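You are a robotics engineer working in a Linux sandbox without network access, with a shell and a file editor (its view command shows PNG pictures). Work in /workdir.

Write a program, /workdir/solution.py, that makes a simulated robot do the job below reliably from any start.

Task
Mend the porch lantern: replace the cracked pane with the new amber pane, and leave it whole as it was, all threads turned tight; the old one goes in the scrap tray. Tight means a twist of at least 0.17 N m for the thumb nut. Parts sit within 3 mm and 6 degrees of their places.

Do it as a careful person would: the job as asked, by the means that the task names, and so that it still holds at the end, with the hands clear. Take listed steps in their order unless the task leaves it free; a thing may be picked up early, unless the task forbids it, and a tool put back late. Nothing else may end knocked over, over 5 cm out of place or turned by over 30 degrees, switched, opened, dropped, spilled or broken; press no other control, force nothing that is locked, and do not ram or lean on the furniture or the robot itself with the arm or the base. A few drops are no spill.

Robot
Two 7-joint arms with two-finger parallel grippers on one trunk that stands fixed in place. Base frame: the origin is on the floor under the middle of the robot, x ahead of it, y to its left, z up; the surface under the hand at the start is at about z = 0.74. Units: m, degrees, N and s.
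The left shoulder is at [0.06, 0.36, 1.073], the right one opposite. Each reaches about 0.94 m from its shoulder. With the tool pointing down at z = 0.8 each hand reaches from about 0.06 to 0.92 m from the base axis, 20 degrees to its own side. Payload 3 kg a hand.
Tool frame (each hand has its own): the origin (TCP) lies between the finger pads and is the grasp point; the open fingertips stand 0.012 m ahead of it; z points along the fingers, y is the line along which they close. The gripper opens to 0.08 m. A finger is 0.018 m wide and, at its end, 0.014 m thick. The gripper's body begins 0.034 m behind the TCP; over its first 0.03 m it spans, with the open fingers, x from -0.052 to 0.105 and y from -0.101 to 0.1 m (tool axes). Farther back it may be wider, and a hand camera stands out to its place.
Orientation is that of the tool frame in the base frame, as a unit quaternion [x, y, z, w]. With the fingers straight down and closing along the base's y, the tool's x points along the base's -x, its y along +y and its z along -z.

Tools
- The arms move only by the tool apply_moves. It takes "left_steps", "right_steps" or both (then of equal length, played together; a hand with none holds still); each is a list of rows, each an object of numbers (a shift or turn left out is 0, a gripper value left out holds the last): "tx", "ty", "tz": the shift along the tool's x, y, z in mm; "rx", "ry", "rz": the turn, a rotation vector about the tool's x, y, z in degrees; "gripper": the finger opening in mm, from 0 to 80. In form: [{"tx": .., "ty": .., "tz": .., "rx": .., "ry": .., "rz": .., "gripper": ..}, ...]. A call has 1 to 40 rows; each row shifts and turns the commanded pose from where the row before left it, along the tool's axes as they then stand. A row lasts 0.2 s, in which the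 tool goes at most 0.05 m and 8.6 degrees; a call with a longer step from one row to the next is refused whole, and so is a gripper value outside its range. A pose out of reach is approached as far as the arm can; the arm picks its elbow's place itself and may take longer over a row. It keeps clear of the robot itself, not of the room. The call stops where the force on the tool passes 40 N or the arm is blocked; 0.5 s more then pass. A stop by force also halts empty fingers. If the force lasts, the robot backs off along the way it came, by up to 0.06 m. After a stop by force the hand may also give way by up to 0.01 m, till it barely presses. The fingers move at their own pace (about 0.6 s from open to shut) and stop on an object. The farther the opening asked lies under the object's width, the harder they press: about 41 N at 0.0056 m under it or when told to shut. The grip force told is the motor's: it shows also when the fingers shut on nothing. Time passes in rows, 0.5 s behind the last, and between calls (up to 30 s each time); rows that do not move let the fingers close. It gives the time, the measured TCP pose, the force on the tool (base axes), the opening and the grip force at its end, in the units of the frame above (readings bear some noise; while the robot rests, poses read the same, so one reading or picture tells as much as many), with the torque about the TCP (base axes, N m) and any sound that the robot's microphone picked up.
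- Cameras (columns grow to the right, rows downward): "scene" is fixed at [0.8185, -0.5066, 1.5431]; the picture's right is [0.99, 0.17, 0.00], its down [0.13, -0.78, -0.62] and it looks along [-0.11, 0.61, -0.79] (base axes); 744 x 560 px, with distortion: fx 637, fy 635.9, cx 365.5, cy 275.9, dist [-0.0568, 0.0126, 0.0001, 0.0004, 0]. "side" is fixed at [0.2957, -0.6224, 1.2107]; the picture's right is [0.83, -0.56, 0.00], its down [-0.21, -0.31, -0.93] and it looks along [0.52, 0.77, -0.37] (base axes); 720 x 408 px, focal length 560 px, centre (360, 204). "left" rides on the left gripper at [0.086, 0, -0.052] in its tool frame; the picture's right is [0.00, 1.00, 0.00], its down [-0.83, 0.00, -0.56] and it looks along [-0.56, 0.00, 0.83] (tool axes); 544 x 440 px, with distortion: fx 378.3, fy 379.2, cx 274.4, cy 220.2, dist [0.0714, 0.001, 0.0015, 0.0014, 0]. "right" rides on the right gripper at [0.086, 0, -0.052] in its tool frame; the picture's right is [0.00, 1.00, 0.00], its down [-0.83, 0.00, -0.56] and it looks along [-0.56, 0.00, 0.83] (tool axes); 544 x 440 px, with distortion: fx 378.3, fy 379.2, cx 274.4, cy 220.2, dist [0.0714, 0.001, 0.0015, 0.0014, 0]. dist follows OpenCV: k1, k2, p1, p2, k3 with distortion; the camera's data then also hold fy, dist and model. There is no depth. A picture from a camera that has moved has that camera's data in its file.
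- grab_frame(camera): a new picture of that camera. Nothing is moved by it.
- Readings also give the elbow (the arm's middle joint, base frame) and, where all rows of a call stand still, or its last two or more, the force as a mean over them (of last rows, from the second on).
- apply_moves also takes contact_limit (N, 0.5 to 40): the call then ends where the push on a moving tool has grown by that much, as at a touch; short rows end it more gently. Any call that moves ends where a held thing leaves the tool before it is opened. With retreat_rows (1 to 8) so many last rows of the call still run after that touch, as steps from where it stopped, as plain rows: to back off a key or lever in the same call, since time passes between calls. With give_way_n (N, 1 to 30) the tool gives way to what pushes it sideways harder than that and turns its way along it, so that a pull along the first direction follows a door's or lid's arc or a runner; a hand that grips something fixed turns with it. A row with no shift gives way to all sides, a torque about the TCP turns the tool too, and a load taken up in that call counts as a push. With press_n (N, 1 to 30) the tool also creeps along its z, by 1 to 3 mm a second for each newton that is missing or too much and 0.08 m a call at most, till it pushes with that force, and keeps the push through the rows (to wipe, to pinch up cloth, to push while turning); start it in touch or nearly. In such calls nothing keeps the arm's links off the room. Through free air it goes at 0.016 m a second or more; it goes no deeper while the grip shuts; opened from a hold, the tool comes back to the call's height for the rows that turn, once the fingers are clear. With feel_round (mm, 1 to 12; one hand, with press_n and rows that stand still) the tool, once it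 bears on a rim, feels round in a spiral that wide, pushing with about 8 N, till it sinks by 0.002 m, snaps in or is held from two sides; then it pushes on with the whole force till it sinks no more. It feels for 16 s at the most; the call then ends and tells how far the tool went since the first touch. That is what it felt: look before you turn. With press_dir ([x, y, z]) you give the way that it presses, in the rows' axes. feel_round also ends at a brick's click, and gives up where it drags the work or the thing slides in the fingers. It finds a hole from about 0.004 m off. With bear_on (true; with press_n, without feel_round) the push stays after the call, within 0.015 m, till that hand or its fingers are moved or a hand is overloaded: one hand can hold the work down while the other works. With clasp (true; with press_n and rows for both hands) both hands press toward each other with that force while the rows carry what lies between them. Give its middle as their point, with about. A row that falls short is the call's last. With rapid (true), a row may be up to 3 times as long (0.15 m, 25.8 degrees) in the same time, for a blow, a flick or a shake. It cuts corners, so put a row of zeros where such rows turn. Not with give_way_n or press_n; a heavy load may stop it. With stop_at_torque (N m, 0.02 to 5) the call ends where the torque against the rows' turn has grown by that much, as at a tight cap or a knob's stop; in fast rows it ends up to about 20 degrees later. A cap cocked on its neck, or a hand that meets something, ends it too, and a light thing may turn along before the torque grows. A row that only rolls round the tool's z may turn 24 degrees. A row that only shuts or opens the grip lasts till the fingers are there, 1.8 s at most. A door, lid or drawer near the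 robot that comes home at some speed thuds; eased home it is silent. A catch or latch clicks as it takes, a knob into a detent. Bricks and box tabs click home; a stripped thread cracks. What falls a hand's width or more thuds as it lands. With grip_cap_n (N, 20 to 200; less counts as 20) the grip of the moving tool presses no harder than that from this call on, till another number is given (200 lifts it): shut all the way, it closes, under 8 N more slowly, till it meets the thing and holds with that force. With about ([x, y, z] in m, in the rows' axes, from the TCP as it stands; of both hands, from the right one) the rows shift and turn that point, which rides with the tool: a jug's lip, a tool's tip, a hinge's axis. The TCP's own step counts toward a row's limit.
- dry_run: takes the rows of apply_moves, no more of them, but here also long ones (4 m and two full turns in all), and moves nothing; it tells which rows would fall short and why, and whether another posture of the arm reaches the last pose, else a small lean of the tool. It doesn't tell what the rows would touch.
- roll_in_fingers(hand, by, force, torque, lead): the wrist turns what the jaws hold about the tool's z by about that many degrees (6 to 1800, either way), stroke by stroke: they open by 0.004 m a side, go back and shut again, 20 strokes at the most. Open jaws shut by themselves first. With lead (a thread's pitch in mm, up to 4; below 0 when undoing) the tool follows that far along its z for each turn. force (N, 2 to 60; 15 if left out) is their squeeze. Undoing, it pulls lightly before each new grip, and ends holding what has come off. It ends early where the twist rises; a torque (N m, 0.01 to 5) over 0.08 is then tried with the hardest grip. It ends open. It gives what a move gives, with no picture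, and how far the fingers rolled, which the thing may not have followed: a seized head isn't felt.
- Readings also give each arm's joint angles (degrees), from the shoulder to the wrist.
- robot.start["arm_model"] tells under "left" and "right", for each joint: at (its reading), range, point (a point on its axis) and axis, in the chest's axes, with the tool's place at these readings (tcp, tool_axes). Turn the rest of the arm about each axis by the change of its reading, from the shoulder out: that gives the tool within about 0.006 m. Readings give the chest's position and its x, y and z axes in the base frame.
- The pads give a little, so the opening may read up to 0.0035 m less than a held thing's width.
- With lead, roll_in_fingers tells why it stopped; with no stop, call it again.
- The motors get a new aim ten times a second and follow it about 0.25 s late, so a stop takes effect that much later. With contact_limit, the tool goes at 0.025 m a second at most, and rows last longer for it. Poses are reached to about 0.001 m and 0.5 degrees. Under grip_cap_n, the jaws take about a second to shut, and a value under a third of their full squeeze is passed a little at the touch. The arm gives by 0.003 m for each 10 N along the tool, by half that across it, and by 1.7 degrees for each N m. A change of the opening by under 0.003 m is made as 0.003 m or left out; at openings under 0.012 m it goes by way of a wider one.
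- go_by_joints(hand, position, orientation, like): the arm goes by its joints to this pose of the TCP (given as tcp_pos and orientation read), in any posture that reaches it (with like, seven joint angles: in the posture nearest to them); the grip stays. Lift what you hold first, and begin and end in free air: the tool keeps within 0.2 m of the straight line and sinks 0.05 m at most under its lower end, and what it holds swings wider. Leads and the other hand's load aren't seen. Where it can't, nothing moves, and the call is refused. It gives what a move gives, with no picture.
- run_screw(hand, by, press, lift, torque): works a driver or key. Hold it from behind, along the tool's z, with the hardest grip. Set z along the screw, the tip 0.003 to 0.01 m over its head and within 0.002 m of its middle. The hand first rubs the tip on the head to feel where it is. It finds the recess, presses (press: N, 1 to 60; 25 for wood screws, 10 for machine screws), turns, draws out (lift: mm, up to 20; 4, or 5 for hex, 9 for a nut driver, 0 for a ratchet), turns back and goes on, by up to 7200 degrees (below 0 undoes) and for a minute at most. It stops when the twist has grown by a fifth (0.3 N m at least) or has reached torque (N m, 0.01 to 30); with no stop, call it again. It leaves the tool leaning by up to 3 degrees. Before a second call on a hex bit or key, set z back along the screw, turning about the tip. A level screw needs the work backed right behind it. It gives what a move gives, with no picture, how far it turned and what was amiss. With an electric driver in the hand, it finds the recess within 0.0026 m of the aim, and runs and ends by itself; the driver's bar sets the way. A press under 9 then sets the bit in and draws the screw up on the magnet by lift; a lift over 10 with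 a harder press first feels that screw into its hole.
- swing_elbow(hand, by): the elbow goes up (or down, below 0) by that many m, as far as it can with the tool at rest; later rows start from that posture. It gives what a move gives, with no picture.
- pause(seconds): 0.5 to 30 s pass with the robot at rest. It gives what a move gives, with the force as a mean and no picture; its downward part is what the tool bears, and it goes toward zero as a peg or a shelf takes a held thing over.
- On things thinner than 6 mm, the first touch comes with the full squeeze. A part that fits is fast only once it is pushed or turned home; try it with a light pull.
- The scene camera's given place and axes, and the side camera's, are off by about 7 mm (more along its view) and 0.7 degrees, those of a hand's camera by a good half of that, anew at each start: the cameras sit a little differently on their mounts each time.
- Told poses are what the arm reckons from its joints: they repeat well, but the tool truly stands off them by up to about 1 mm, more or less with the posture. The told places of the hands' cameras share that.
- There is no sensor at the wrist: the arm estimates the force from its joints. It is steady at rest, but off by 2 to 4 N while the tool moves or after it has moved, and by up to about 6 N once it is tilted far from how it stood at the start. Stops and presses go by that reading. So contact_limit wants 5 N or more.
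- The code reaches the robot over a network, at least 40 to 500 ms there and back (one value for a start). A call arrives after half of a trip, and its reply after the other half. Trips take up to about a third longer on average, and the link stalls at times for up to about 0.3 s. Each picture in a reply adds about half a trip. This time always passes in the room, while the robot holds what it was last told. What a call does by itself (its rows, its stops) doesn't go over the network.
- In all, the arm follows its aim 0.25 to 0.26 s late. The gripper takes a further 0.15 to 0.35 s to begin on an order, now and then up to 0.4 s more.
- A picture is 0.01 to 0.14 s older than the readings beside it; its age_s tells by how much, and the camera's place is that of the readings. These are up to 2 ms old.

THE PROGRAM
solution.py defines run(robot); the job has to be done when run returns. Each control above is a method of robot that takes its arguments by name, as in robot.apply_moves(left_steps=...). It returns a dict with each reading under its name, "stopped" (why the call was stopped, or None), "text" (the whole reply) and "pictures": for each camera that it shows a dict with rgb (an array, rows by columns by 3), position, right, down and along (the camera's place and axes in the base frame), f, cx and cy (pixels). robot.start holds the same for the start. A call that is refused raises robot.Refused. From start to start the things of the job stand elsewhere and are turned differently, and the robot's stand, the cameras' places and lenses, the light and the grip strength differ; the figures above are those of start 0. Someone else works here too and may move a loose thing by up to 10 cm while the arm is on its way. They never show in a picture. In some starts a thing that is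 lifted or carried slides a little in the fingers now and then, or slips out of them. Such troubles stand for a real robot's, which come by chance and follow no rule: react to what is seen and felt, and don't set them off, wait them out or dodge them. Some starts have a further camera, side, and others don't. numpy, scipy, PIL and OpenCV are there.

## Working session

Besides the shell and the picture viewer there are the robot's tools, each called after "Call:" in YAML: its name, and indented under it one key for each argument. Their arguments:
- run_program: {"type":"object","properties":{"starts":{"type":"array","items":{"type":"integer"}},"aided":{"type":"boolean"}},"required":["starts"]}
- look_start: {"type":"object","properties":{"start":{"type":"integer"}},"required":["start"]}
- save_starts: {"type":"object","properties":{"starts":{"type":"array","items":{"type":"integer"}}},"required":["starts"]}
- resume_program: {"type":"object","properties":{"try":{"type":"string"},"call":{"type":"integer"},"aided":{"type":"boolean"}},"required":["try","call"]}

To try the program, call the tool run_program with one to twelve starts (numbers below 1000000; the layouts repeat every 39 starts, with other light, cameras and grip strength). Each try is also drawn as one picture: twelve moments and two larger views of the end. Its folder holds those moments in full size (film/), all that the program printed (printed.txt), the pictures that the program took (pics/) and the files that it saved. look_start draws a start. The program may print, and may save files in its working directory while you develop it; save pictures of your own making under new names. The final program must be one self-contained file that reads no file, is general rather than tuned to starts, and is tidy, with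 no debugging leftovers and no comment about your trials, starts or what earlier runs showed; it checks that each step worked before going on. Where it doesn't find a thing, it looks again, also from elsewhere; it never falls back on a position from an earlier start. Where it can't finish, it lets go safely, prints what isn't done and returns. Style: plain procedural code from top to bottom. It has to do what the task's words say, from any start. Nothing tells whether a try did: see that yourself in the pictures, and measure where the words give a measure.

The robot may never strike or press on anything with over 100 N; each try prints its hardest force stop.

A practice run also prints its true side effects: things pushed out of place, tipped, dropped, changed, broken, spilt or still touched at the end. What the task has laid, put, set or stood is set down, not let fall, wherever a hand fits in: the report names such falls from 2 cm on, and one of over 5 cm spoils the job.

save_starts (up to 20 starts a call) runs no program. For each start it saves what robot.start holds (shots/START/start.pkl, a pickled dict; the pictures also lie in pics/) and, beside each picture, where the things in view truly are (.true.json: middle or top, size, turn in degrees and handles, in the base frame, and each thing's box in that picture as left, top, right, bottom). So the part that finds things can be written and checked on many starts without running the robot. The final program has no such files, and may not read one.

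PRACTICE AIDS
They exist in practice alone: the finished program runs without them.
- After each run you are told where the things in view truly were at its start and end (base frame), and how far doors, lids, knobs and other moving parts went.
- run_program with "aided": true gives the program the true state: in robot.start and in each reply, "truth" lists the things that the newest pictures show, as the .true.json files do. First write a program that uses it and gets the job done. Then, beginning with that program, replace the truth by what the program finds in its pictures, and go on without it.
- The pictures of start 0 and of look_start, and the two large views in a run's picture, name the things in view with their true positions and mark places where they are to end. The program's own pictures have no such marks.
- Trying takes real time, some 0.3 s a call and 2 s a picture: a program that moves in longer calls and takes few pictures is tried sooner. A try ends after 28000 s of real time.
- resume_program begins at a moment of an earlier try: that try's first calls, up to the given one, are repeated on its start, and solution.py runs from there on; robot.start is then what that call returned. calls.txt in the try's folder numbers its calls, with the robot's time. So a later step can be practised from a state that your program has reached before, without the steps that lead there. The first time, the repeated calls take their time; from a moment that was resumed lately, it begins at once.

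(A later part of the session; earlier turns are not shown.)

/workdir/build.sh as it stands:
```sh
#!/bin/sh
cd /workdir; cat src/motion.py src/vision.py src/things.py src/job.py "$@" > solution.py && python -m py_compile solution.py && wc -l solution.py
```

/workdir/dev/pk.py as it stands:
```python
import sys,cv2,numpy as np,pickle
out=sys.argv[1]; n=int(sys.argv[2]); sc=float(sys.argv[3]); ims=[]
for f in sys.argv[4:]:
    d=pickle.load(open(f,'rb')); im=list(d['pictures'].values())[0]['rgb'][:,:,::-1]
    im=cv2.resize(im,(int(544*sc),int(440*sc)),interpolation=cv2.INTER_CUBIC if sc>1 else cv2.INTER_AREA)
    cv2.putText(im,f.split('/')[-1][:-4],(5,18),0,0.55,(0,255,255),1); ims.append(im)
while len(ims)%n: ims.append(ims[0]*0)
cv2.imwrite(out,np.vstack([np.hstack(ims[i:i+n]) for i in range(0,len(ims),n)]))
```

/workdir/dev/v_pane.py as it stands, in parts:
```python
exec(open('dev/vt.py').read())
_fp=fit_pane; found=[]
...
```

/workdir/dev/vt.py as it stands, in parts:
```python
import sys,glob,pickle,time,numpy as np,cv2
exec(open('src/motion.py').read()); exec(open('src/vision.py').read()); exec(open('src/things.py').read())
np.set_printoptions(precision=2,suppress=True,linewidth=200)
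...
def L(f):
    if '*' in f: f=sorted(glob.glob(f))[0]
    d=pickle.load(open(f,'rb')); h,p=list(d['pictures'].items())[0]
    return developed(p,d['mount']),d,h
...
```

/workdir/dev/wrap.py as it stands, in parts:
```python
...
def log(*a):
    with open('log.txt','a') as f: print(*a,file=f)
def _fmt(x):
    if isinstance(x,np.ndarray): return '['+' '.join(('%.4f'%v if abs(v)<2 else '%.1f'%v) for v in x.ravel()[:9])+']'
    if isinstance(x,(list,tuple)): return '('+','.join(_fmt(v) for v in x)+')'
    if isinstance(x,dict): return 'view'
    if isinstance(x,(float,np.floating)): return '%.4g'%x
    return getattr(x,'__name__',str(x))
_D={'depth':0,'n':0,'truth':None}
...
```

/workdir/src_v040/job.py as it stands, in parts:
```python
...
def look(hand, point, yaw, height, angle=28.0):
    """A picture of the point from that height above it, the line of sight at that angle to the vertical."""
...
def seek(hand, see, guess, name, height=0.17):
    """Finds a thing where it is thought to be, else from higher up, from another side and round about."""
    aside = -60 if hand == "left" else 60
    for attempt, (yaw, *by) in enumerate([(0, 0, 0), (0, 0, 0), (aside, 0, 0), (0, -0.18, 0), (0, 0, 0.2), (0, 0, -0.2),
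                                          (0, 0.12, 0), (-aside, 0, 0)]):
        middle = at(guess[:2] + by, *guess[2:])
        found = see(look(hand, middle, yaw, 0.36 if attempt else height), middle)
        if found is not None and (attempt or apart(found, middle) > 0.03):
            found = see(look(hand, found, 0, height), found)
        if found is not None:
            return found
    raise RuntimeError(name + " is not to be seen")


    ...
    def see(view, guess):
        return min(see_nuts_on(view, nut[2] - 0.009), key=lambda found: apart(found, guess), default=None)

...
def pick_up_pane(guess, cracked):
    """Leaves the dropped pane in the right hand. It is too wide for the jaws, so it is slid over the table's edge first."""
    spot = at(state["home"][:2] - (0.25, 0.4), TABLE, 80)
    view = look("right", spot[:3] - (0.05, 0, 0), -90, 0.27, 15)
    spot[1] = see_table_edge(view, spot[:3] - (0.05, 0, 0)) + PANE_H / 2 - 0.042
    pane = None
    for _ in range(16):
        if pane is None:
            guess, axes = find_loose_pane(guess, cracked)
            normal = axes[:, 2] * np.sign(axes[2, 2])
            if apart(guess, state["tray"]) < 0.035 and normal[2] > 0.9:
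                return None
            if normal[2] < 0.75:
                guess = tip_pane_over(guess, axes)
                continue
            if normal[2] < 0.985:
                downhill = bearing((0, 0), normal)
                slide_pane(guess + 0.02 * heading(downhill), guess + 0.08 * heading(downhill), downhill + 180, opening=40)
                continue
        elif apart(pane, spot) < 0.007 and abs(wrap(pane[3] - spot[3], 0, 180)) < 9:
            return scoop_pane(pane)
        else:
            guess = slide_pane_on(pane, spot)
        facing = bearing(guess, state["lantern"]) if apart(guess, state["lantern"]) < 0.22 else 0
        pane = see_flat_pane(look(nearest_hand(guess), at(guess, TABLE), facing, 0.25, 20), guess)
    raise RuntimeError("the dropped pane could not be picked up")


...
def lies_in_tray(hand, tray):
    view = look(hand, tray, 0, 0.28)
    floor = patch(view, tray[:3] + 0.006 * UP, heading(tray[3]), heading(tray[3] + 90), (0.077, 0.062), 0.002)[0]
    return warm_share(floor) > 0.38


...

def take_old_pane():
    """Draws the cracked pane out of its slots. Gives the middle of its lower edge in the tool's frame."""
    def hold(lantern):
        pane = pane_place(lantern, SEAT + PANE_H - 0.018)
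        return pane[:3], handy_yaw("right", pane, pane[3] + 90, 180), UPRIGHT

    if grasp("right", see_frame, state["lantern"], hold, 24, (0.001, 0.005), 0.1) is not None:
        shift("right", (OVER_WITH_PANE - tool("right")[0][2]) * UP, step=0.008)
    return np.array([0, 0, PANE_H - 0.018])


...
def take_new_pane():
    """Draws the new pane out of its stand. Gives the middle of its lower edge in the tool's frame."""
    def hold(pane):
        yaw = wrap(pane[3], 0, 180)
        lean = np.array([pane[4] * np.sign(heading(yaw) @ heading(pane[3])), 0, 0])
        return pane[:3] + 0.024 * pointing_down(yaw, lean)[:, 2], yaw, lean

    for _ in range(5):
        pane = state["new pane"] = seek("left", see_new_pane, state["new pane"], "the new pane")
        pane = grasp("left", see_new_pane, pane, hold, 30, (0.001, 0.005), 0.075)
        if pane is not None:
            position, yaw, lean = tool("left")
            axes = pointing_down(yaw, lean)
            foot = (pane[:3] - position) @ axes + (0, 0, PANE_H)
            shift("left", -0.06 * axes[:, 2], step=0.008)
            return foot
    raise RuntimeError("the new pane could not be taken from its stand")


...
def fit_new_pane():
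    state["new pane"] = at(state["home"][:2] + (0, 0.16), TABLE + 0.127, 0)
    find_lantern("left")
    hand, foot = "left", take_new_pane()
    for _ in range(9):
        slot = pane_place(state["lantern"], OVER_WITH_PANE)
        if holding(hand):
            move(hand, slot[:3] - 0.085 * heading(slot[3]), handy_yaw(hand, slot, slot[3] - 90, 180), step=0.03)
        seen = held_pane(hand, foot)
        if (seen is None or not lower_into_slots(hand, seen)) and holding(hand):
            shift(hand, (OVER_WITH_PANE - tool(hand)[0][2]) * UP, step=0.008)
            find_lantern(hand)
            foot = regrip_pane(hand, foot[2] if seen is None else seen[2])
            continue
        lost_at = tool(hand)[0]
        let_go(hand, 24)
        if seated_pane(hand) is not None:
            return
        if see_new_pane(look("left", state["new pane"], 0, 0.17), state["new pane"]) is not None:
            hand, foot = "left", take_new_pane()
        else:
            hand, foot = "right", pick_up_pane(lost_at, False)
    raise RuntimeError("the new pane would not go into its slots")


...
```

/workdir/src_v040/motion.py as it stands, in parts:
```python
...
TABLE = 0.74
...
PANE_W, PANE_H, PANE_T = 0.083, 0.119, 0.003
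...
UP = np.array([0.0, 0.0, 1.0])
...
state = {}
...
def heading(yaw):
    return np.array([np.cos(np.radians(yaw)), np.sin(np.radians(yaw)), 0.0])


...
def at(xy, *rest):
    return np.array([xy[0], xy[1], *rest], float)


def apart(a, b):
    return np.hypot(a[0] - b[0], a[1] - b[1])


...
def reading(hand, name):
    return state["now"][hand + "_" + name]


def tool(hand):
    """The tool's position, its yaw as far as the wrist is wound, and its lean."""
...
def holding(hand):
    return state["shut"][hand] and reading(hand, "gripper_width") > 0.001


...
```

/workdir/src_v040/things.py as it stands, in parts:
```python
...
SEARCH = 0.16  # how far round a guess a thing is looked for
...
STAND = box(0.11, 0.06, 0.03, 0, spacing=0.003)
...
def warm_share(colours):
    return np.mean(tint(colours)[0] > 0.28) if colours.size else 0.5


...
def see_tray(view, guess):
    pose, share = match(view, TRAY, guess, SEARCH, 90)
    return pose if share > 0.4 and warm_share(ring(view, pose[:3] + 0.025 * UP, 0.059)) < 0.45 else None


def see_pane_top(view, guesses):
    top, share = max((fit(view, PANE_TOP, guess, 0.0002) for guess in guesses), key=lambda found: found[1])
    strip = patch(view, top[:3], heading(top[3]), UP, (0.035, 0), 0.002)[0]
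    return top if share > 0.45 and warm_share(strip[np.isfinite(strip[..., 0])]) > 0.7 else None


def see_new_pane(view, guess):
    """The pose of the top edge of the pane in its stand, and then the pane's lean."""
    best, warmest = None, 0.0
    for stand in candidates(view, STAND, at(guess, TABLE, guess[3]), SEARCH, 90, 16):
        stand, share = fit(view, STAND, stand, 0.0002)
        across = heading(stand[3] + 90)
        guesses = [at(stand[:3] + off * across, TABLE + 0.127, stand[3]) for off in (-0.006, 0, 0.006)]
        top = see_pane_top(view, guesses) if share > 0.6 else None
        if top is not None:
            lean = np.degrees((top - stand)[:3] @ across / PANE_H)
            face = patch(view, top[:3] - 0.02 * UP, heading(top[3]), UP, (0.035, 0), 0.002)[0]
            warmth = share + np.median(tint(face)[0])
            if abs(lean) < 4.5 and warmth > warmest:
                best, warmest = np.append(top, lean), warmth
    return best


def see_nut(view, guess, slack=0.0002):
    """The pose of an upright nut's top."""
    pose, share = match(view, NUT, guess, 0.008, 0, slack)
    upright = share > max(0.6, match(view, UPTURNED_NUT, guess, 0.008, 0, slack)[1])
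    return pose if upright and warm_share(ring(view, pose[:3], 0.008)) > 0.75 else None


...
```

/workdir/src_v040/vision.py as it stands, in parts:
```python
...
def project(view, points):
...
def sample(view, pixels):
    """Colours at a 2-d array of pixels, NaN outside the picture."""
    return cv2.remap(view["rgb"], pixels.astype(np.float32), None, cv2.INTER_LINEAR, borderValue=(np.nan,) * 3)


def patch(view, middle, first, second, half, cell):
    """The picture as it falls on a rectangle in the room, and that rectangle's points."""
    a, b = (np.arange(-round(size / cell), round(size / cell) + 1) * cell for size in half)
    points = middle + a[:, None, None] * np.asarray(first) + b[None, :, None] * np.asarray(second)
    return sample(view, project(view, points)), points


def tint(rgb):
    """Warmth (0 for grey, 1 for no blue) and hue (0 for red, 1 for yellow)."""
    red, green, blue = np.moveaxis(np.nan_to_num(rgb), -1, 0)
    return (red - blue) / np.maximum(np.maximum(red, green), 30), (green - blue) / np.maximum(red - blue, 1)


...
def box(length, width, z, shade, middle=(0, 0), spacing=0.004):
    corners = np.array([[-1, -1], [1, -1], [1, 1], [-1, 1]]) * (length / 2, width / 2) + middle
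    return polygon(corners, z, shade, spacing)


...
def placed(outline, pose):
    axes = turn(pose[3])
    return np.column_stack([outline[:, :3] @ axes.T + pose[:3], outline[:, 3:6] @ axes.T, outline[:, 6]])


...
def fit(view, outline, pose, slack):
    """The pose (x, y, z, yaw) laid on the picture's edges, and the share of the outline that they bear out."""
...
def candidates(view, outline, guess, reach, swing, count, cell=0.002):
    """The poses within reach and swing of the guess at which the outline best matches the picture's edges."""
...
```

```bash
cd /workdir && python - <<'E'
import re
p='src/things.py'; s=open(p).read()
old=s[s.index('def see_new_pane'):s.index('def see_nut(')]
new='''def see_new_pane(view, guess):
    """The pose of the top edge of the pane in its stand, and then the pane's lean."""
    found = []
    for stand in candidates(view, STAND, at(guess, TABLE, guess[3]), SEARCH, 90, 16):
        stand, share = fit(view, STAND, stand, 0.0002)
        across = heading(stand[3] + 90)
        guesses = [at(stand[:3] + off * across, TABLE + 0.127, stand[3]) for off in (-0.006, 0, 0.006)]
        top = see_pane_top(view, guesses) if share > 0.6 else None
        if top is not None:
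            lean = np.degrees((top - stand)[:3] @ across / PANE_H)
            face = patch(view, top[:3] - 0.02 * UP, heading(top[3]), UP, (0.035, 0), 0.002)[0]
            warmth, hue = np.median(tint(face), axis=(1, 2))
            if abs(lean) < 4.5 and warmth > 0.41 and hue > 0.43:
                found.append((share + warmth, np.append(top, lean)))
    return max(found, key=lambda pair: pair[0], default=(0, None))[1]


'''
s=s.replace(old,new); open(p,'w').write(s)
p='src/job.py'; s=open(p).read()
s=s.replace('''        found = see(look(hand, middle, yaw, 0.36 if attempt else height), middle)
        if found is not None and (attempt or apart(found, middle) > 0.03):
            found = see(look(hand, found, 0, height), found)
        if found is not None:
            return found
''','''        first = found = see(look(hand, middle, yaw, 0.36 if attempt else height), middle)
        if found is not None and (attempt or apart(found, middle) > 0.03):
            found = see(look(hand, found, 0, height), found)
        if found is not None and apart(found, first) < 0.025:
            return found
''')
s=s.replace('''seek("left", see_new_pane, state["new pane"], "the new pane")''','''seek("left", see_new_pane, state["new pane"], "the new pane", 0.23)''')
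s=s.replace('''look("left", state["new pane"], 0, 0.17)''','''look("left", state["new pane"], 0, 0.23)''')
open(p,'w').write(s)
E
cat > dev/inject.py <<'E'


# ---- development: open the fingers once at a chosen point of a pane's way, to practise the recovery ----
_play2=play
def play(hand,rows,**o):
    f=sys._getframe(1); names=[]
    while f: names.append(f.f_code.co_name); f=f.f_back
    names=[n for n in names if n not in('move','shift','settle','travel','play','w')]
    for d in DROPS:
        if d[0]==names[0] and holding(hand) and reading(hand,'gripper_width')<0.006 and len(rows)>1:
            d[1]-=1
            if d[1]==0:
                n=max(int(round(d[2]*len(rows))),1); rows=[dict(r) for r in rows[:n]]+[{}]*3; rows[max(n-2,0)]=dict(rows[max(n-2,0)],gripper=25)
                _play2(hand,rows); state['shut'][hand]=False; log('INJECTED DROP',d,_fmt(tool(hand)[0])); return True
    return _play2(hand,rows,**o)
_flp=find_loose_pane
def find_loose_pane(g,c):
    try: return _flp(g,c)
    finally: log('   truth',[(t['name'][:5],t['centre'],t['tilt'],t['foot_top_z']) for t in _D['truth'] or [] if t['name'] in('amber pane','cracked pane') and 'centre' in t and abs(t['centre'][2]-0.817)>0.001])
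E
cat > dev/drop.sh <<'E'
#!/bin/sh
# drop.sh RUN PIC "DROPS" "body"
echo "DROPS=$3" > /tmp/drops.py; python dev/res.py "$1" "$2" "$4" /tmp/drops.py dev/inject.py
E
cat > dev/dl.sh <<'E'
#!/bin/sh
grep -vE 'see_pane_top|see_frame|see_table|see_tray|see_new_pane|straighten' runs/$1/log.txt | sed 's/the force on the tool changed.*/F/; s/the torque grew.*/TQ/' | cut -c1-${2:-150}
E
chmod +x dev/*.sh; dev/drop.sh 040_start23 52 "[['scrap_old_pane',2,0.45],['fit_new_pane',1,0.85]]" "scrap_old_pane()
fit_new_pane()"
```

```text
1590 solution.py
call ['283', '582.6'] clock 582.4
```

Call:
resume_program:
  try: "040_start23"
  call: 283
  aided: true

```text
start 23: the program ran to its end; ended at 849 s after 152 calls; force stops 0; side effects: lantern frame was pushed out of place; lantern cracked was dropped, not set down; picture: runs/041_start23/film.png
truly, at the start (base frame, m): amber pane middle [0.725, 0.192, 0.807], turned -15.0 degrees; amber pane middle [0.678, -0.051, 0.817], turned 0.0 degrees; amber pane middle [0.724, -0.005, 0.817], turned 90.0 degrees; amber pane middle [0.678, 0.041, 0.817], turned -180.0 degrees; lantern roof middle [0.678, -0.005, 0.905], turned -90.0 degrees; thumb nut middle [0.632, 0.041, 0.889], turned -90.0 degrees; thumb nut middle [0.724, -0.051, 0.889], turned -90.0 degrees; cracked pane middle [0.632, -0.005, 0.817], turned -90.0 degrees; scrap tray top [0.708, -0.24, 0.744], turned -90.0 degrees; pane stand middle [0.726, 0.195, 0.755], turned -15.0 degrees; pine blank middle [0.698, 0.283, 0.749], turned 0.0 degrees; aluminum fence middle [0.698, 0.367, 0.766], turned 0.0 degrees; lantern frame middle [0.678, -0.005, 0.815], turned -90.0 degrees; stop peg middle [0.658, 0.418, 0.767], turned -90.0 degrees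; peg holder middle [0.698, 0.39, 0.75], turned -90.0 degrees; scrap tray middle [0.708, -0.24, 0.752], turned -90.0 degrees
truly, at the end (base frame, m): amber pane middle [0.56, 0.023, 0.751], turned -97.0 degrees; amber pane middle [0.439, 0.024, 0.817], turned -179.0 degrees; amber pane middle [0.395, -0.023, 0.817], turned -89.0 degrees; amber pane middle [0.442, -0.069, 0.817], turned 2.0 degrees; lantern roof middle [0.362, -0.209, 0.767], turned 92.0 degrees; thumb nut middle [0.432, 0.216, 0.747], turned -159.0 degrees; thumb nut middle [0.378, 0.168, 0.747], turned -159.0 degrees; cracked pane middle [0.665, -0.229, 0.759], turned 90.0 degrees; scrap tray top [0.708, -0.24, 0.744], turned -90.0 degrees; lantern frame middle [0.441, -0.022, 0.815], turned 91.0 degrees; pane stand middle [0.726, 0.195, 0.755], turned -15.0 degrees; pine blank middle [0.698, 0.283, 0.749], turned 0.0 degrees; scrap tray middle [0.708, -0.24, 0.752], turned -90.0 degrees; lantern leaflet middle [0.932, -0.077, 0.873], turned -86.0 degrees; aluminum fence middle [0.698, 0.367, 0.766], turned 0.0 degrees; peg holder middle [0.698, 0.39, 0.75], turned -90.0 degrees
Stopped the dropped pane could not be picked up
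clock 848.4 pics 61 cpu 57
```

```bash
cd /workdir && dev/dl.sh 041_start23 190 | head -90
```

```text
> scrap_old_pane t584
  see_cracks #3 0.129
 seated_pane #3 0.129
 > take_old_pane t596
  grasp ok t605 [0.4862 -0.0210 0.8586] w0.0024
 take_old_pane #4 [0.0000 0.0000 0.1010]
INJECTED DROP ['scrap_old_pane', 0, 0.45] [0.6217 -0.2380 0.8896]
 lies_in_tray #5 True
> fit_new_pane t621
 > take_new_pane t630
  grasp ok t653 [0.7248 0.1910 0.8427] w0.0024
 take_new_pane #9 [0.0001 0.0001 0.0947]
INJECTED DROP ['fit_new_pane', 0, 0.85] [0.6018 0.0233 0.9973]
 held_pane #9 None
  see_cracks #11 None
 seated_pane #11 None
 > pick_up_pane t674 [0.6018 0.0233 0.9973] False
  > find_loose_pane t684 [0.6018 0.0233 0.9973] False
   see_loose_panes #14 ([0.5606 0.0243 0.7529 -130.3 -113.2 11.5])
   see_loose_panes #15 ([0.5609 0.0239 0.7520 138.5 122.1 -11.9])
   see_cracks #15 0
  find_loose_pane #15 ([0.5609 0.0239 0.7520],[0.1222 0.9804 -0.1544 0.9918 -0.1266 -0.0188 -0.0380 -0.1509 -0.9878])
   truth [('amber', [0.56, 0.023, 0.751], 82, [0.74, 0.762]), ('crack', [0.665, -0.229, 0.759], 103, [0.744, 0.773])]
  see_flat_pane #16 None q0.50
  > find_loose_pane t703 [0.5609 0.0239 0.7520] False
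   see_loose_panes #17 ([0.5601 0.0240 0.7518 -123.2 140.3 9.0],[0.6650 -0.2345 0.7528 -121.9 -120.7 11.1])
   see_loose_panes #18 ([0.5604 0.0239 0.7519 -131.1 -115.5 11.2])
   see_cracks #18 0
  find_loose_pane #18 ([0.5604 0.0239 0.7519],[0.1230 0.9806 -0.1525 0.9916 -0.1276 -0.0204 -0.0395 -0.1487 -0.9881])
   truth [('amber', [0.56, 0.023, 0.751], 82, [0.74, 0.762]), ('crack', [0.665, -0.229, 0.759], 103, [0.744, 0.773])]
  see_flat_pane #19 None q0.52
  > find_loose_pane t712 [0.5604 0.0239 0.7519] False
   see_loose_panes #20 ([0.5601 0.0239 0.7518 -131.1 -115.1 10.8],[0.6652 -0.2348 0.7528 -121.6 -121.1 10.5])
   see_loose_panes #21 ([0.5604 0.0239 0.7522 138.3 122.0 -12.2])
   see_cracks #21 0
  find_loose_pane #21 ([0.5604 0.0239 0.7522],[0.1215 0.9804 -0.1549 0.9917 -0.1266 -0.0234 -0.0426 -0.1508 -0.9877])
   truth [('amber', [0.56, 0.023, 0.751], 82, [0.74, 0.762]), ('crack', [0.665, -0.229, 0.759], 103, [0.744, 0.773])]
  see_flat_pane #22 None q0.52
  > find_loose_pane t725 [0.5604 0.0239 0.7522] False
   see_loose_panes #23 ([0.5602 0.0241 0.7520 -130.9 -114.6 10.9],[0.6655 -0.2351 0.7523 121.8 -122.2 -11.7])
   see_loose_panes #24 ([0.5606 0.0239 0.7520 138.5 122.0 -11.9])
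   see_cracks #24 0
  find_loose_pane #24 ([0.5606 0.0239 0.7520],[0.1233 0.9804 -0.1538 0.9916 -0.1278 -0.0200 -0.0393 -0.1501 -0.9879])
   truth [('amber', [0.56, 0.023, 0.751], 82, [0.74, 0.762]), ('crack', [0.665, -0.229, 0.759], 103, [0.744, 0.773])]
  see_flat_pane #25 None q0.50
  > find_loose_pane t735 [0.5606 0.0239 0.7520] False
   see_loose_panes #26 ([0.5605 0.0239 0.7526 140.0 122.1 -12.0],[0.6653 -0.2347 0.7530 -121.9 -120.5 10.3])
   see_loose_panes #27 ([0.5605 0.0238 0.7522 -124.1 140.4 7.8])
   see_cracks #27 0
  find_loose_pane #27 ([0.5605 0.0238 0.7522],[-0.1194 -0.9808 -0.1539 -0.9919 0.1247 -0.0255 0.0442 0.1497 -0.9878])
   truth [('amber', [0.56, 0.023, 0.751], 82, [0.74, 0.762]), ('crack', [0.665, -0.229, 0.759], 103, [0.744, 0.773])]
  see_flat_pane #28 None q0.50
  > find_loose_pane t745 [0.5605 0.0238 0.7522] False
   see_loose_panes #29 ([0.5601 0.0240 0.7526 -130.6 -113.8 11.3],[0.6649 -0.2346 0.7528 -131.1 132.5 13.2])
   see_loose_panes #30 ([0.5606 0.0238 0.7522 -123.8 140.6 8.3])
   see_cracks #30 0
  find_loose_pane #30 ([0.5606 0.0238 0.7522],[-0.1237 -0.9800 -0.1561 -0.9915 0.1283 -0.0196 0.0392 0.1524 -0.9875])
   truth [('amber', [0.56, 0.023, 0.751], 82, [0.74, 0.762]), ('crack', [0.665, -0.229, 0.759], 103, [0.744, 0.773])]
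  see_flat_pane #31 None q0.51
  > find_loose_pane t754 [0.5606 0.0238 0.7522] False
   see_loose_panes #32 ([0.5599 0.0244 0.7519 -131.0 -114.9 10.9],[0.6648 -0.2340 0.7528 121.3 -122.5 -12.2])
   see_loose_panes #33 ([0.5601 0.0239 0.7521 138.8 122.1 -11.9])
   see_cracks #33 0
  find_loose_pane #33 ([0.5601 0.0239 0.7521],[0.1246 0.9797 -0.1568 0.9916 -0.1287 -0.0157 -0.0356 -0.1535 -0.9875])
   truth [('amber', [0.56, 0.023, 0.751], 82, [0.74, 0.762]), ('crack', [0.665, -0.229, 0.759], 103, [0.744, 0.773])]
  see_flat_pane #34 None q0.51
  > find_loose_pane t764 [0.5601 0.0239 0.7521] False
   see_loose_panes #35 ([0.5602 0.0240 0.7522 -130.6 -114.2 10.9],[0.6653 -0.2340 0.7530 9.1 7.7 89.4])
   see_loose_panes #36 ([0.5606 0.0235 0.7521 -130.9 -115.5 11.3])
   see_cracks #36 0
  find_loose_pane #36 ([0.5606 0.0235 0.7521],[0.1221 0.9804 -0.1548 0.9918 -0.1266 -0.0193 -0.0385 -0.1511 -0.9878])
   truth [('amber', [0.56, 0.023, 0.751], 82, [0.74, 0.762]), ('crack', [0.665, -0.229, 0.759], 103, [0.744, 0.773])]
  see_flat_pane #37 None q0.50
  > find_loose_pane t773 [0.5606 0.0235 0.7521] False
   see_loose_panes #38 ([0.5601 0.0240 0.7522 -130.7 -114.2 10.9],[0.6649 -0.2348 0.7528 -122.1 -120.6 10.8])
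   see_loose_panes #39 ([0.5606 0.0239 0.7522 -131.1 -115.6 11.6])
   see_cracks #39 0
  find_loose_pane #39 ([0.5606 0.0239 0.7522],[0.1212 0.9805 -0.1544 0.9917 -0.1264 -0.0242 -0.0432 -0.1502 -0.9877])
   truth [('amber', [0.56, 0.023, 0.751], 82, [0.74, 0.762]), ('crack', [0.665, -0.229, 0.759], 103, [0.744, 0.773])]
  see_flat_pane #40 None q0.50
  > find_loose_pane t783 [0.5606 0.0239 0.7522] False
   see_loose_panes #41 ([0.5602 0.0239 0.7520 113.8 -129.8 -8.4],[0.6650 -0.2347 0.7528 121.2 -122.6 -12.3])
   see_loose_panes #42 ([0.5604 0.0238 0.7523 -123.9 140.6 8.2])
   see_cracks #42 0
  find_loose_pane #42 ([0.5604 0.0238 0.7523],[-0.1226 -0.9800 -0.1568 -0.9916 0.1275 -0.0216 0.0412 0.1529 -0.9874])
   truth [('amber', [0.56, 0.023, 0.751], 82, [0.74, 0.762]), ('crack', [0.665, -0.229, 0.759], 103, [0.744, 0.773])]
  see_flat_pane #43 None q0.51
  > find_loose_pane t792 [0.5604 0.0238 0.7523] False
   see_loose_panes #44 ([0.5602 0.0243 0.7522 -122.8 140.8 9.9])
   see_loose_panes #45 ([0.5604 0.0238 0.7521 -130.9 -115.5 11.3])
```

View /workdir/runs/041_start23/film.png

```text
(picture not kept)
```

```bash
cd /workdir && python - <<'E'
p='src/job.py'; s=open(p).read()
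def rep(a,b):
    global s
    assert s.count(a)==1,(a,s.count(a)); s=s.replace(a,b)
rep('''            if apart(guess, state["tray"]) < 0.035 and normal[2] > 0.9:
''','''            if cracked and apart(guess, state["tray"]) < 0.027 and normal[2] > 0.9:
''')
rep('''            if normal[2] < 0.985:
''','''            if guess[2] > TABLE + 0.006:
''')
rep('''    """Leaves the dropped pane in the right hand. It is too wide for the jaws, so it is slid over the table's edge first."""
''','''    """Takes up the dropped pane with the right hand. It is too wide for the jaws, so it is slid over the table's edge first.

    Gives its foot in the tool's frame, or None if it is the cracked one and lies in the tray.
    """
''')
rep('''    return warm_share(floor) > 0.38
''','''    rim = sample(view, project(view, placed(box(0.168, 0.137, 0.025, 0), tray)[None, :, :3]))
    return warm_share(floor) > 0.38 and warm_share(rim) < 0.06
''')
rep('''take_old_pane()
        for before''','''take_old_pane()
        if foot is None:
            return
        for before''')
open(p,'w').write(s)
E
cat > /tmp/a.py <<'E'
exec(open('dev/vt.py').read())
for f in sorted(glob.glob('runs/0[124][0189]_start*/*lies_in_tray.pkl')):
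    try: v,d,h=L(f)
    except KeyError: continue
    t=[x for x in d['truth'] if x['name']=='scrap tray']
    if not t: continue
    c=t[0].get('centre') or t[0].get('top')
    tray=see_tray(v,at(c,TABLE,0))
    if tray is None: print(f,'no tray'); continue
    floor = patch(v, tray[:3] + 0.006 * UP, heading(tray[3]), heading(tray[3] + 90), (0.077, 0.062), 0.002)[0]
    rim = sample(v, project(v, placed(box(0.168, 0.137, 0.025, 0), tray)[None, :, :3]))
    print(f[5:16],'%.2f %.3f'%(warm_share(floor),warm_share(rim)),end=' | ')
E
python /tmp/a.py;  dev/drop.sh 040_start23 52 "[['scrap_old_pane',2,0.45],['fit_new_pane',1,0.85]]" "scrap_old_pane()
fit_new_pane()"
```

```text
018_start10 0.50 0.000 | 018_start11 0.50 0.013 | 018_start12 0.51 0.007 | 018_start13 0.51 0.000 | 018_start14 0.53 0.000 | 018_start15 0.51 0.000 | 018_start16 0.51 0.000 | 018_start9/ 0.49 0.000 | 019_start12 0.50 0.000 | 019_start16 0.51 0.000 | 019_start17 0.50 0.013 | 019_start18 0.51 0.000 | 019_start19 0.51 0.026 | 019_start20 0.51 0.026 | 029_start17 0.00 0.000 | 029_start2/ 0.50 0.000 | 029_start21 0.50 0.000 | 029_start24 0.50 0.000 | 040_start23 0.50 0.000 | 040_start25 0.51 0.007 | 040_start26 0.50 0.000 | 040_start27 0.49 0.000 | 040_start28 0.51 0.026 | 040_start29 0.51 0.000 | 041_start23 0.40 0.138 | 1596 solution.py
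call ['283', '582.6'] clock 582.4
```

Call:
resume_program:
  try: "040_start23"
  call: 283
  aided: true

```text
start 23: the program ran to its end; ended at 942 s after 176 calls; force stops 0; side effects: lantern frame was pushed out of place; lantern cracked was dropped, not set down; picture: runs/042_start23/film.png
truly, at the start (base frame, m): amber pane middle [0.725, 0.192, 0.807], turned -15.0 degrees; amber pane middle [0.678, -0.051, 0.817], turned 0.0 degrees; amber pane middle [0.724, -0.005, 0.817], turned 90.0 degrees; amber pane middle [0.678, 0.041, 0.817], turned -180.0 degrees; lantern roof middle [0.678, -0.005, 0.905], turned -90.0 degrees; thumb nut middle [0.632, 0.041, 0.889], turned -90.0 degrees; thumb nut middle [0.724, -0.051, 0.889], turned -90.0 degrees; cracked pane middle [0.632, -0.005, 0.817], turned -90.0 degrees; scrap tray top [0.708, -0.24, 0.744], turned -90.0 degrees; pane stand middle [0.726, 0.195, 0.755], turned -15.0 degrees; pine blank middle [0.698, 0.283, 0.749], turned 0.0 degrees; aluminum fence middle [0.698, 0.367, 0.766], turned 0.0 degrees; lantern frame middle [0.678, -0.005, 0.815], turned -90.0 degrees; stop peg middle [0.658, 0.418, 0.767], turned -90.0 degrees; peg holder middle [0.698, 0.39, 0.75], turned -90.0 degrees; scrap tray middle [0.708, -0.24, 0.752], turned -90.0 degrees
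truly, at the end (base frame, m): amber pane middle [0.487, -0.024, 0.817], turned -89.0 degrees; amber pane middle [0.44, 0.022, 0.817], turned -180.0 degrees; amber pane middle [0.395, -0.024, 0.817], turned -90.0 degrees; amber pane middle [0.441, -0.07, 0.817], turned 1.0 degrees; lantern roof middle [0.362, -0.209, 0.767], turned 92.0 degrees; thumb nut middle [0.432, 0.216, 0.747], turned -159.0 degrees; thumb nut middle [0.378, 0.168, 0.747], turned -159.0 degrees; cracked pane middle [0.693, -0.237, 0.745], turned 89.0 degrees; scrap tray top [0.709, -0.242, 0.744], turned -89.0 degrees; lantern frame middle [0.441, -0.024, 0.815], turned 90.0 degrees; pane stand middle [0.726, 0.195, 0.755], turned -15.0 degrees; scrap tray middle [0.709, -0.242, 0.752], turned -89.0 degrees; lantern leaflet middle [0.932, -0.077, 0.873], turned -86.0 degrees; star knob middle [0.57, 0.495, 0.752], turned 90.0 degrees; pine blank middle [0.698, 0.283, 0.749], turned 0.0 degrees
ok
clock 942.2 pics 32 cpu 22
```

```bash
cd /workdir && dev/dl.sh 042_start23 150 | grep -vE 'see_loose|see_cracks' | head -90
```

```text
> scrap_old_pane t584
 seated_pane #3 0.1262
 > take_old_pane t594
  grasp ok t603 [0.4860 -0.0208 0.8590] w0.0024
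 take_old_pane #4 [0.0000 0.0000 0.1010]
INJECTED DROP ['scrap_old_pane', 0, 0.45] [0.6213 -0.2387 0.8901]
 lies_in_tray #5 False
 seated_pane #7 None
 > pick_up_pane t628 [0.6213 -0.2387 0.8901] True
  > find_loose_pane t636 [0.6213 -0.2387 0.8901] True
  find_loose_pane #10 ([0.6639 -0.2367 0.7557],[0.0030 0.9758 -0.2187 0.9999 -0.0060 -0.0132 -0.0141 -0.2186 -0.9757])
   truth [('amber', [0.725, 0.192, 0.807], 3, [0.748, 0.867]), ('crack', [0.665, -0.238, 0.759], 103, [0.744, 0.773])]
  > slide_pane t644 [0.6839 -0.2355 0.7557] [0.7438 -0.2319 0.7557] 183.4
   ! t663 r [0.6846 -0.2350 0.7701] y183 w0.0396 F
  > find_loose_pane t667 [0.6639 -0.2367 0.7557] True
  find_loose_pane #12 ([0.6957 -0.2343 0.7415],[0.0258 0.9977 -0.0624 0.9997 -0.0257 0.0015 -0.0001 -0.0624 -0.9981])
   truth [('amber', [0.725, 0.192, 0.807], 3, [0.748, 0.867]), ('crack', [0.692, -0.235, 0.745], 90, [0.744, 0.747])]
> fit_new_pane t680
 > take_new_pane t692
  grasp ok t718 [0.7249 0.1914 0.8434] w0.0024
 take_new_pane #16 [0.0004 -0.0003 0.0953]
INJECTED DROP ['fit_new_pane', 0, 0.85] [0.6012 0.0224 0.9962]
 held_pane #16 None
 seated_pane #18 None
 > pick_up_pane t744 [0.6012 0.0224 0.9962] False
  > find_loose_pane t752 [0.6012 0.0224 0.9962] False
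  find_loose_pane #22 ([0.5742 0.0092 0.7420],[-0.0336 0.9994 -0.0066 0.9994 0.0336 -0.0011 -0.0009 -0.0066 -1.0000])
   truth [('amber', [0.574, 0.008, 0.741], 90, [0.74, 0.743]), ('crack', [0.692, -0.235, 0.745], 90, [0.744, 0.747])]
  see_flat_pane #23 [0.5743 0.0090 0.7402 1.8682] q1.00 T:pane d[0.3, 1.0] z0.741 y-88 t90
  > slide_pane t774 [0.5743 0.0090 0.8780] [0.5865 -0.0971] 192.9 -40 70
   ! t795 r [0.5752 0.0084 0.7552] y193 w0.0696 F
  see_flat_pane #24 [0.5873 -0.0940 0.7401 -37.4] q1.00 T:pane d[-1.7, 1.0] z0.741 y-127 t90
  > slide_pane t802 [0.5873 -0.0940 0.8780] [0.5623 -0.1323] 154 -15.96 70
   ! t813 r [0.5874 -0.0944 0.7552] y154 w0.0696 F
  see_flat_pane #25 [0.5635 -0.1307 0.7401 -53.1] q1.00 T:pane d[-1.5, 0.3] z0.741 y-143 t90
  > slide_pane t818 [0.5635 -0.1307 0.7401] [0.5265 -0.3114] 138.7 -46.91 70
   ! t830 r [0.5632 -0.1308 0.7553] y139 w0.0696 F
  see_flat_pane #26 [0.5273 -0.3117 0.7400 80.4] q1.00 T:pane d[-1.7, 0.3] z0.741 y171 t90
  > slide_pane t841 [0.5273 -0.3117 0.7400] [0.4265 -0.3864] 106.8 -0.4363 70
   ! t855 r [0.5279 -0.3113 0.7551] y107 w0.0696 F
  see_flat_pane #27 [0.4268 -0.3868 0.7401 80.4] q1.00 T:pane d[-1.2, 0.2] z0.741 y171 t90
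  > scoop_pane t865 [0.4268 -0.3868 0.7401 80.4]
  scoop_pane #27 [0.0000 0.0000 0.0970]
 pick_up_pane #27 [0.0000 0.0000 0.0970]
 held_pane #28 [-0.0026 0.0014 0.0970]
 > lower_into_slots t893 right [-0.0026 0.0014 0.0970]
 lower_into_slots #30 True
 seated_pane #32 0
```

```bash
cd /workdir && dev/drop.sh 040_start23 52 "[['scrap_old_pane',1,0.15],['lower_into_slots',1,0.7]]" "scrap_old_pane()
fit_new_pane()"
```

```text
1596 solution.py
call ['283', '582.6'] clock 582.4
```

Call:
resume_program:
  try: "040_start23"
  call: 283
  aided: true

```text
start 23: the program ran to its end; ended at 1013 s after 223 calls; force stops 0; side effects: lantern frame was pushed out of place; picture: runs/043_start23/film.png
truly, at the start (base frame, m): amber pane middle [0.725, 0.192, 0.807], turned -15.0 degrees; amber pane middle [0.678, -0.051, 0.817], turned 0.0 degrees; amber pane middle [0.724, -0.005, 0.817], turned 90.0 degrees; amber pane middle [0.678, 0.041, 0.817], turned -180.0 degrees; lantern roof middle [0.678, -0.005, 0.905], turned -90.0 degrees; thumb nut middle [0.632, 0.041, 0.889], turned -90.0 degrees; thumb nut middle [0.724, -0.051, 0.889], turned -90.0 degrees; cracked pane middle [0.632, -0.005, 0.817], turned -90.0 degrees; scrap tray top [0.708, -0.24, 0.744], turned -90.0 degrees; pane stand middle [0.726, 0.195, 0.755], turned -15.0 degrees; pine blank middle [0.698, 0.283, 0.749], turned 0.0 degrees; aluminum fence middle [0.698, 0.367, 0.766], turned 0.0 degrees; lantern frame middle [0.678, -0.005, 0.815], turned -90.0 degrees; stop peg middle [0.658, 0.418, 0.767], turned -90.0 degrees; peg holder middle [0.698, 0.39, 0.75], turned -90.0 degrees; scrap tray middle [0.708, -0.24, 0.752], turned -90.0 degrees
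truly, at the end (base frame, m): amber pane middle [0.487, -0.022, 0.817], turned -89.0 degrees; amber pane middle [0.44, 0.023, 0.817], turned -179.0 degrees; amber pane middle [0.394, -0.024, 0.817], turned -89.0 degrees; amber pane middle [0.442, -0.07, 0.817], turned 1.0 degrees; lantern roof middle [0.362, -0.209, 0.767], turned 92.0 degrees; thumb nut middle [0.432, 0.216, 0.747], turned -159.0 degrees; thumb nut middle [0.378, 0.168, 0.747], turned -159.0 degrees; cracked pane middle [0.73, -0.249, 0.745], turned 94.0 degrees; scrap tray top [0.713, -0.249, 0.744], turned -86.0 degrees; lantern frame middle [0.441, -0.023, 0.815], turned 91.0 degrees; pane stand middle [0.726, 0.195, 0.755], turned -15.0 degrees; scrap tray middle [0.713, -0.249, 0.752], turned -86.0 degrees; lantern leaflet middle [0.932, -0.077, 0.873], turned -86.0 degrees; star knob middle [0.57, 0.495, 0.752], turned 90.0 degrees; pine blank middle [0.698, 0.283, 0.749], turned 0.0 degrees
ok
clock 1012.8 pics 37 cpu 18
```

```bash
cd /workdir && dev/dl.sh 043_start23 150 | grep -vE 'see_loose|see_cracks' | head -90
```

```text
> scrap_old_pane t584
 seated_pane #3 0.1256
 > take_old_pane t595
  grasp ok t605 [0.4861 -0.0204 0.8585] w0.0024
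 take_old_pane #4 [0.0000 0.0000 0.1010]
INJECTED DROP ['scrap_old_pane', 0, 0.15] [0.4945 -0.0446 1.0060]
 lies_in_tray #5 False
 seated_pane #7 None
 > pick_up_pane t627 [0.4945 -0.0446 1.0060] True
  > find_loose_pane t636 [0.4945 -0.0446 1.0060] True
  find_loose_pane #10 ([0.5562 -0.0471 0.7416],[-0.9977 0.0683 -0.0031 0.0683 0.9977 0.0006 0.0031 0.0004 -1.0000])
   truth [('amber', [0.725, 0.192, 0.807], 3, [0.748, 0.867]), ('crack', [0.558, -0.048, 0.741], 90, [0.74, 0.743])]
  see_flat_pane #11 [0.5562 -0.0473 0.7401 86.2] q1.00 T:pane d[-1.8, 0.7] z0.741 y-4 t90
  > slide_pane t655 [0.5707 -0.0505 0.8780] [0.5758 -0.1355] 167.8 -29.82 24
   ! t667 r [0.5713 -0.0502 0.7552] y167 w0.024 F
  see_flat_pane #12 [0.5651 -0.1253 0.7400 57.2] q1.00 T:pane d[-0.9, 0.7] z0.741 y-33 t90
  > slide_pane t673 [0.5651 -0.1253 0.7400] [0.5265 -0.3114] 140.7 22.8 70
   ! t684 r [0.5647 -0.1264 0.7550] y141 w0.0696 F
  see_flat_pane #13 [0.5280 -0.3079 0.7400 79.6] q1.00 T:pane d[-1.0, 1.1] z0.741 y-10 t90
  > slide_pane t698 [0.5280 -0.3079 0.7400] [0.4265 -0.3864] 107.3 0.3942 70
   ! t711 r [0.5280 -0.3079 0.7554] y107 w0.0696 F
  see_flat_pane #14 [0.4273 -0.3859 0.7401 79.7] q1.00 T:pane d[-1.7, 1.1] z0.741 y-10 t90
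  > scoop_pane t722 [0.4273 -0.3859 0.7401 79.7]
  scoop_pane #14 [0.0000 0.0000 0.0970]
 pick_up_pane #14 [0.0000 0.0000 0.0970]
 held_pane #16 [-0.0029 0.0015 0.0970]
 > lay_in_tray t757 right [0.7070 -0.2405 0.7402 -0.0153] 0.097
  ! t762 r [0.7497 -0.2403 0.8375] y90 w0.0024 F
 lies_in_tray #17 True
> fit_new_pane t782
 > take_new_pane t792
  grasp ok t813 [0.7245 0.1912 0.8429] w0.0024
 take_new_pane #21 [0.0000 -0.0004 0.0948]
 held_pane #22 [-0.0003 -0.0007 0.0948]
 > lower_into_slots t818 left [-0.0003 -0.0007 0.0948]
INJECTED DROP ['lower_into_slots', 0, 0.7] [0.5146 -0.0205 1.0181]
 lower_into_slots #22 False
 seated_pane #24 None
 > pick_up_pane t841 [0.5146 -0.0205 1.0181] False
  > find_loose_pane t850 [0.5146 -0.0205 1.0181] False
  find_loose_pane #28 ([0.5636 -0.0318 0.7420],[-0.0122 0.9999 -0.0048 0.9999 0.0123 0.0097 0.0098 -0.0047 -0.9999])
   truth [('amber', [0.565, -0.033, 0.741], 90, [0.74, 0.743]), ('crack', [0.724, -0.24, 0.745], 90, [0.744, 0.747])]
  see_flat_pane #29 [0.5634 -0.0322 0.7401 0.7626] q1.00 T:pane d[-1.6, 0.8] z0.741 y-89 t90
  > slide_pane t867 [0.5746 -0.0331 0.8780] [0.5738 -0.1336] 175.4 -37.4 24
   ! t879 r [0.5743 -0.0334 0.7551] y175 w0.0235 F
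  see_flat_pane #30 [0.5664 -0.1252 0.7400 -36.0] q1.00 T:pane d[-1.6, 0.8] z0.741 y-126 t90
  > slide_pane t885 [0.5664 -0.1252 0.7400] [0.5265 -0.3114] 140.9 -64.01 70
   ! t897 r [0.5663 -0.1251 0.7551] y141 w0.0696 F
  see_flat_pane #31 [0.5281 -0.3105 0.7400 81.1] q1.00 T:pane d[-0.9, 0.5] z0.741 y171 t90
  > slide_pane t908 [0.5281 -0.3105 0.7400] [0.4265 -0.3864] 107 -1.096 70
   ! t922 r [0.5286 -0.3106 0.7551] y107 w0.0696 F
  see_flat_pane #32 [0.4274 -0.3865 0.7401 79.8] q1.00 T:pane d[-1.6, 0.5] z0.741 y170 t90
  > scoop_pane t932 [0.4274 -0.3865 0.7401 79.8]
  scoop_pane #32 [0.0000 0.0000 0.0970]
 pick_up_pane #32 [0.0000 0.0000 0.0970]
 held_pane #33 [-0.0020 0.0011 0.0970]
 > lower_into_slots t965 right [-0.0020 0.0011 0.0970]
 lower_into_slots #35 True
 seated_pane #37 0
```

```bash
cd /workdir && dev/drop.sh 040_start23 52 "[['take_old_pane',3,1.0],['lower_into_slots',1,0.95]]" "scrap_old_pane()
fit_new_pane()"; sed -i "s/'take_old_pane',3/'take_old_pane',1/" solution.py; grep DROPS= solution.py
```

```text
1596 solution.py
call ['283', '582.6'] clock 582.4
DROPS=[['take_old_pane',1,1.0],['lower_into_slots',1,0.95]]
```

Call:
resume_program:
  try: "040_start23"
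  call: 283
  aided: true

```text
start 23: the program ran to its end; ended at 806 s after 121 calls; force stops 0; side effects: lantern frame was pushed out of place; picture: runs/044_start23/film.png
truly, at the start (base frame, m): amber pane middle [0.725, 0.192, 0.807], turned -15.0 degrees; amber pane middle [0.678, -0.051, 0.817], turned 0.0 degrees; amber pane middle [0.724, -0.005, 0.817], turned 90.0 degrees; amber pane middle [0.678, 0.041, 0.817], turned -180.0 degrees; lantern roof middle [0.678, -0.005, 0.905], turned -90.0 degrees; thumb nut middle [0.632, 0.041, 0.889], turned -90.0 degrees; thumb nut middle [0.724, -0.051, 0.889], turned -90.0 degrees; cracked pane middle [0.632, -0.005, 0.817], turned -90.0 degrees; scrap tray top [0.708, -0.24, 0.744], turned -90.0 degrees; pane stand middle [0.726, 0.195, 0.755], turned -15.0 degrees; pine blank middle [0.698, 0.283, 0.749], turned 0.0 degrees; aluminum fence middle [0.698, 0.367, 0.766], turned 0.0 degrees; lantern frame middle [0.678, -0.005, 0.815], turned -90.0 degrees; stop peg middle [0.658, 0.418, 0.767], turned -90.0 degrees; peg holder middle [0.698, 0.39, 0.75], turned -90.0 degrees; scrap tray middle [0.708, -0.24, 0.752], turned -90.0 degrees
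truly, at the end (base frame, m): amber pane middle [0.496, -0.02, 0.817], turned -88.0 degrees; amber pane middle [0.438, 0.023, 0.817], turned -178.0 degrees; amber pane middle [0.393, -0.024, 0.817], turned -88.0 degrees; amber pane middle [0.44, -0.069, 0.817], turned 2.0 degrees; lantern roof middle [0.362, -0.209, 0.767], turned 92.0 degrees; thumb nut middle [0.432, 0.216, 0.747], turned -159.0 degrees; thumb nut middle [0.378, 0.168, 0.747], turned -159.0 degrees; cracked pane middle [0.725, -0.243, 0.745], turned 90.0 degrees; scrap tray top [0.708, -0.24, 0.744], turned -90.0 degrees; lantern frame middle [0.439, -0.023, 0.815], turned 92.0 degrees; pane stand middle [0.726, 0.195, 0.755], turned -15.0 degrees; pine blank middle [0.698, 0.283, 0.749], turned 0.0 degrees; aluminum fence middle [0.698, 0.367, 0.766], turned 0.0 degrees; stop peg middle [0.658, 0.418, 0.767], turned -90.0 degrees
Stopped the dropped pane is not to be seen
clock 806.0 pics 34 cpu 17
```

```bash
cd /workdir && dev/dl.sh 044_start23 150 | grep -vE 'see_loose|see_cracks|see_flat|slide_pane|w0.0696|w0.02[34]' | head -70
```

```text
> scrap_old_pane t584
 seated_pane #3 0.1282
 > take_old_pane t595
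  grasp ok t604 [0.4854 -0.0205 0.8587] w0.0024
INJECTED DROP ['take_old_pane', 0, 1.0] [0.4863 -0.0205 1.0204]
 take_old_pane #4 [0.0000 0.0000 0.1010]
 lies_in_tray #5 False
 seated_pane #7 0.1265
 > take_old_pane t624
  grasp ok t634 [0.4841 -0.0203 0.8591] w0.0024
 take_old_pane #8 [0.0000 0.0000 0.1010]
 held_pane #10 [0.0010 0.0016 0.1010]
 > lay_in_tray t643 right [0.7068 -0.2406 0.7402 -0.0226] 0.101
  ! t648 r [0.7475 -0.2412 0.8417] y90 w0.0024 F
 lies_in_tray #11 True
> fit_new_pane t669
 > take_new_pane t680
  grasp ok t700 [0.7242 0.1903 0.8432] w0.0024
 take_new_pane #15 [0.0001 0.0008 0.0952]
 held_pane #16 [-0.0006 -0.0008 0.0952]
 > lower_into_slots t705 left [-0.0006 -0.0008 0.0952]
INJECTED DROP ['lower_into_slots', 0, 0.95] [0.4867 -0.0199 1.0163]
 lower_into_slots #16 False
 seated_pane #18 None
 > pick_up_pane t724 [0.4867 -0.0199 1.0163] False
  > find_loose_pane t732 [0.4867 -0.0199 1.0163] False
   truth [('crack', [0.725, -0.243, 0.745], 90, [0.744, 0.747])]
```

```bash
cd /workdir && grep -E 'see_loose|see_cracks|see_pane_top #18' runs/044_start23/log.txt | tail -22 | cut -c1-140; python dev/pk.py v/a.png 3 0.9 $(ls runs/044_start23/0{17,18,21,22,23,24}_*.pkl)
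```

```text
  see_cracks #3 0.1282
  see_cracks #7 0.1265
  see_cracks #18 0
  see_pane_top #18 None
   see_loose_panes #21 ([0.4981 -0.0266 0.8040 72.0 68.9 73.6])
   see_loose_panes #22 ([0.7249 -0.2450 0.7421 128.1 127.0 -0.3662])
   see_cracks #22 None
   see_loose_panes #23 ()
   see_loose_panes #24 ()
   see_loose_panes #25 ([0.7237 -0.2438 0.7437 -126.8 -127.2 -2.9],[0.7299 0.2046 0.7550 -145.6 -115.2 22.9])
   see_loose_panes #26 ([0.7252 -0.2427 0.7412 -127.2 127.4 -0.0004])
   see_cracks #26 0.1278
   see_loose_panes #27 ()
   see_loose_panes #28 ([0.7252 -0.2421 0.7414 127.2 -127.1 0.4052])
   see_loose_panes #29 ([0.7250 -0.2421 0.7413 -127.1 127.3 -0.1420])
   see_cracks #29 0.1256
   see_loose_panes #30 ()
   see_loose_panes #31 ()
   see_loose_panes #32 ([0.6916 -0.2660 0.8076 -106.5 -114.4 -100.6])
   see_loose_panes #33 ([0.7236 -0.2447 0.7522 -124.9 129.0 -13.1])
   see_cracks #33 0.1101
   see_loose_panes #34 ()
```

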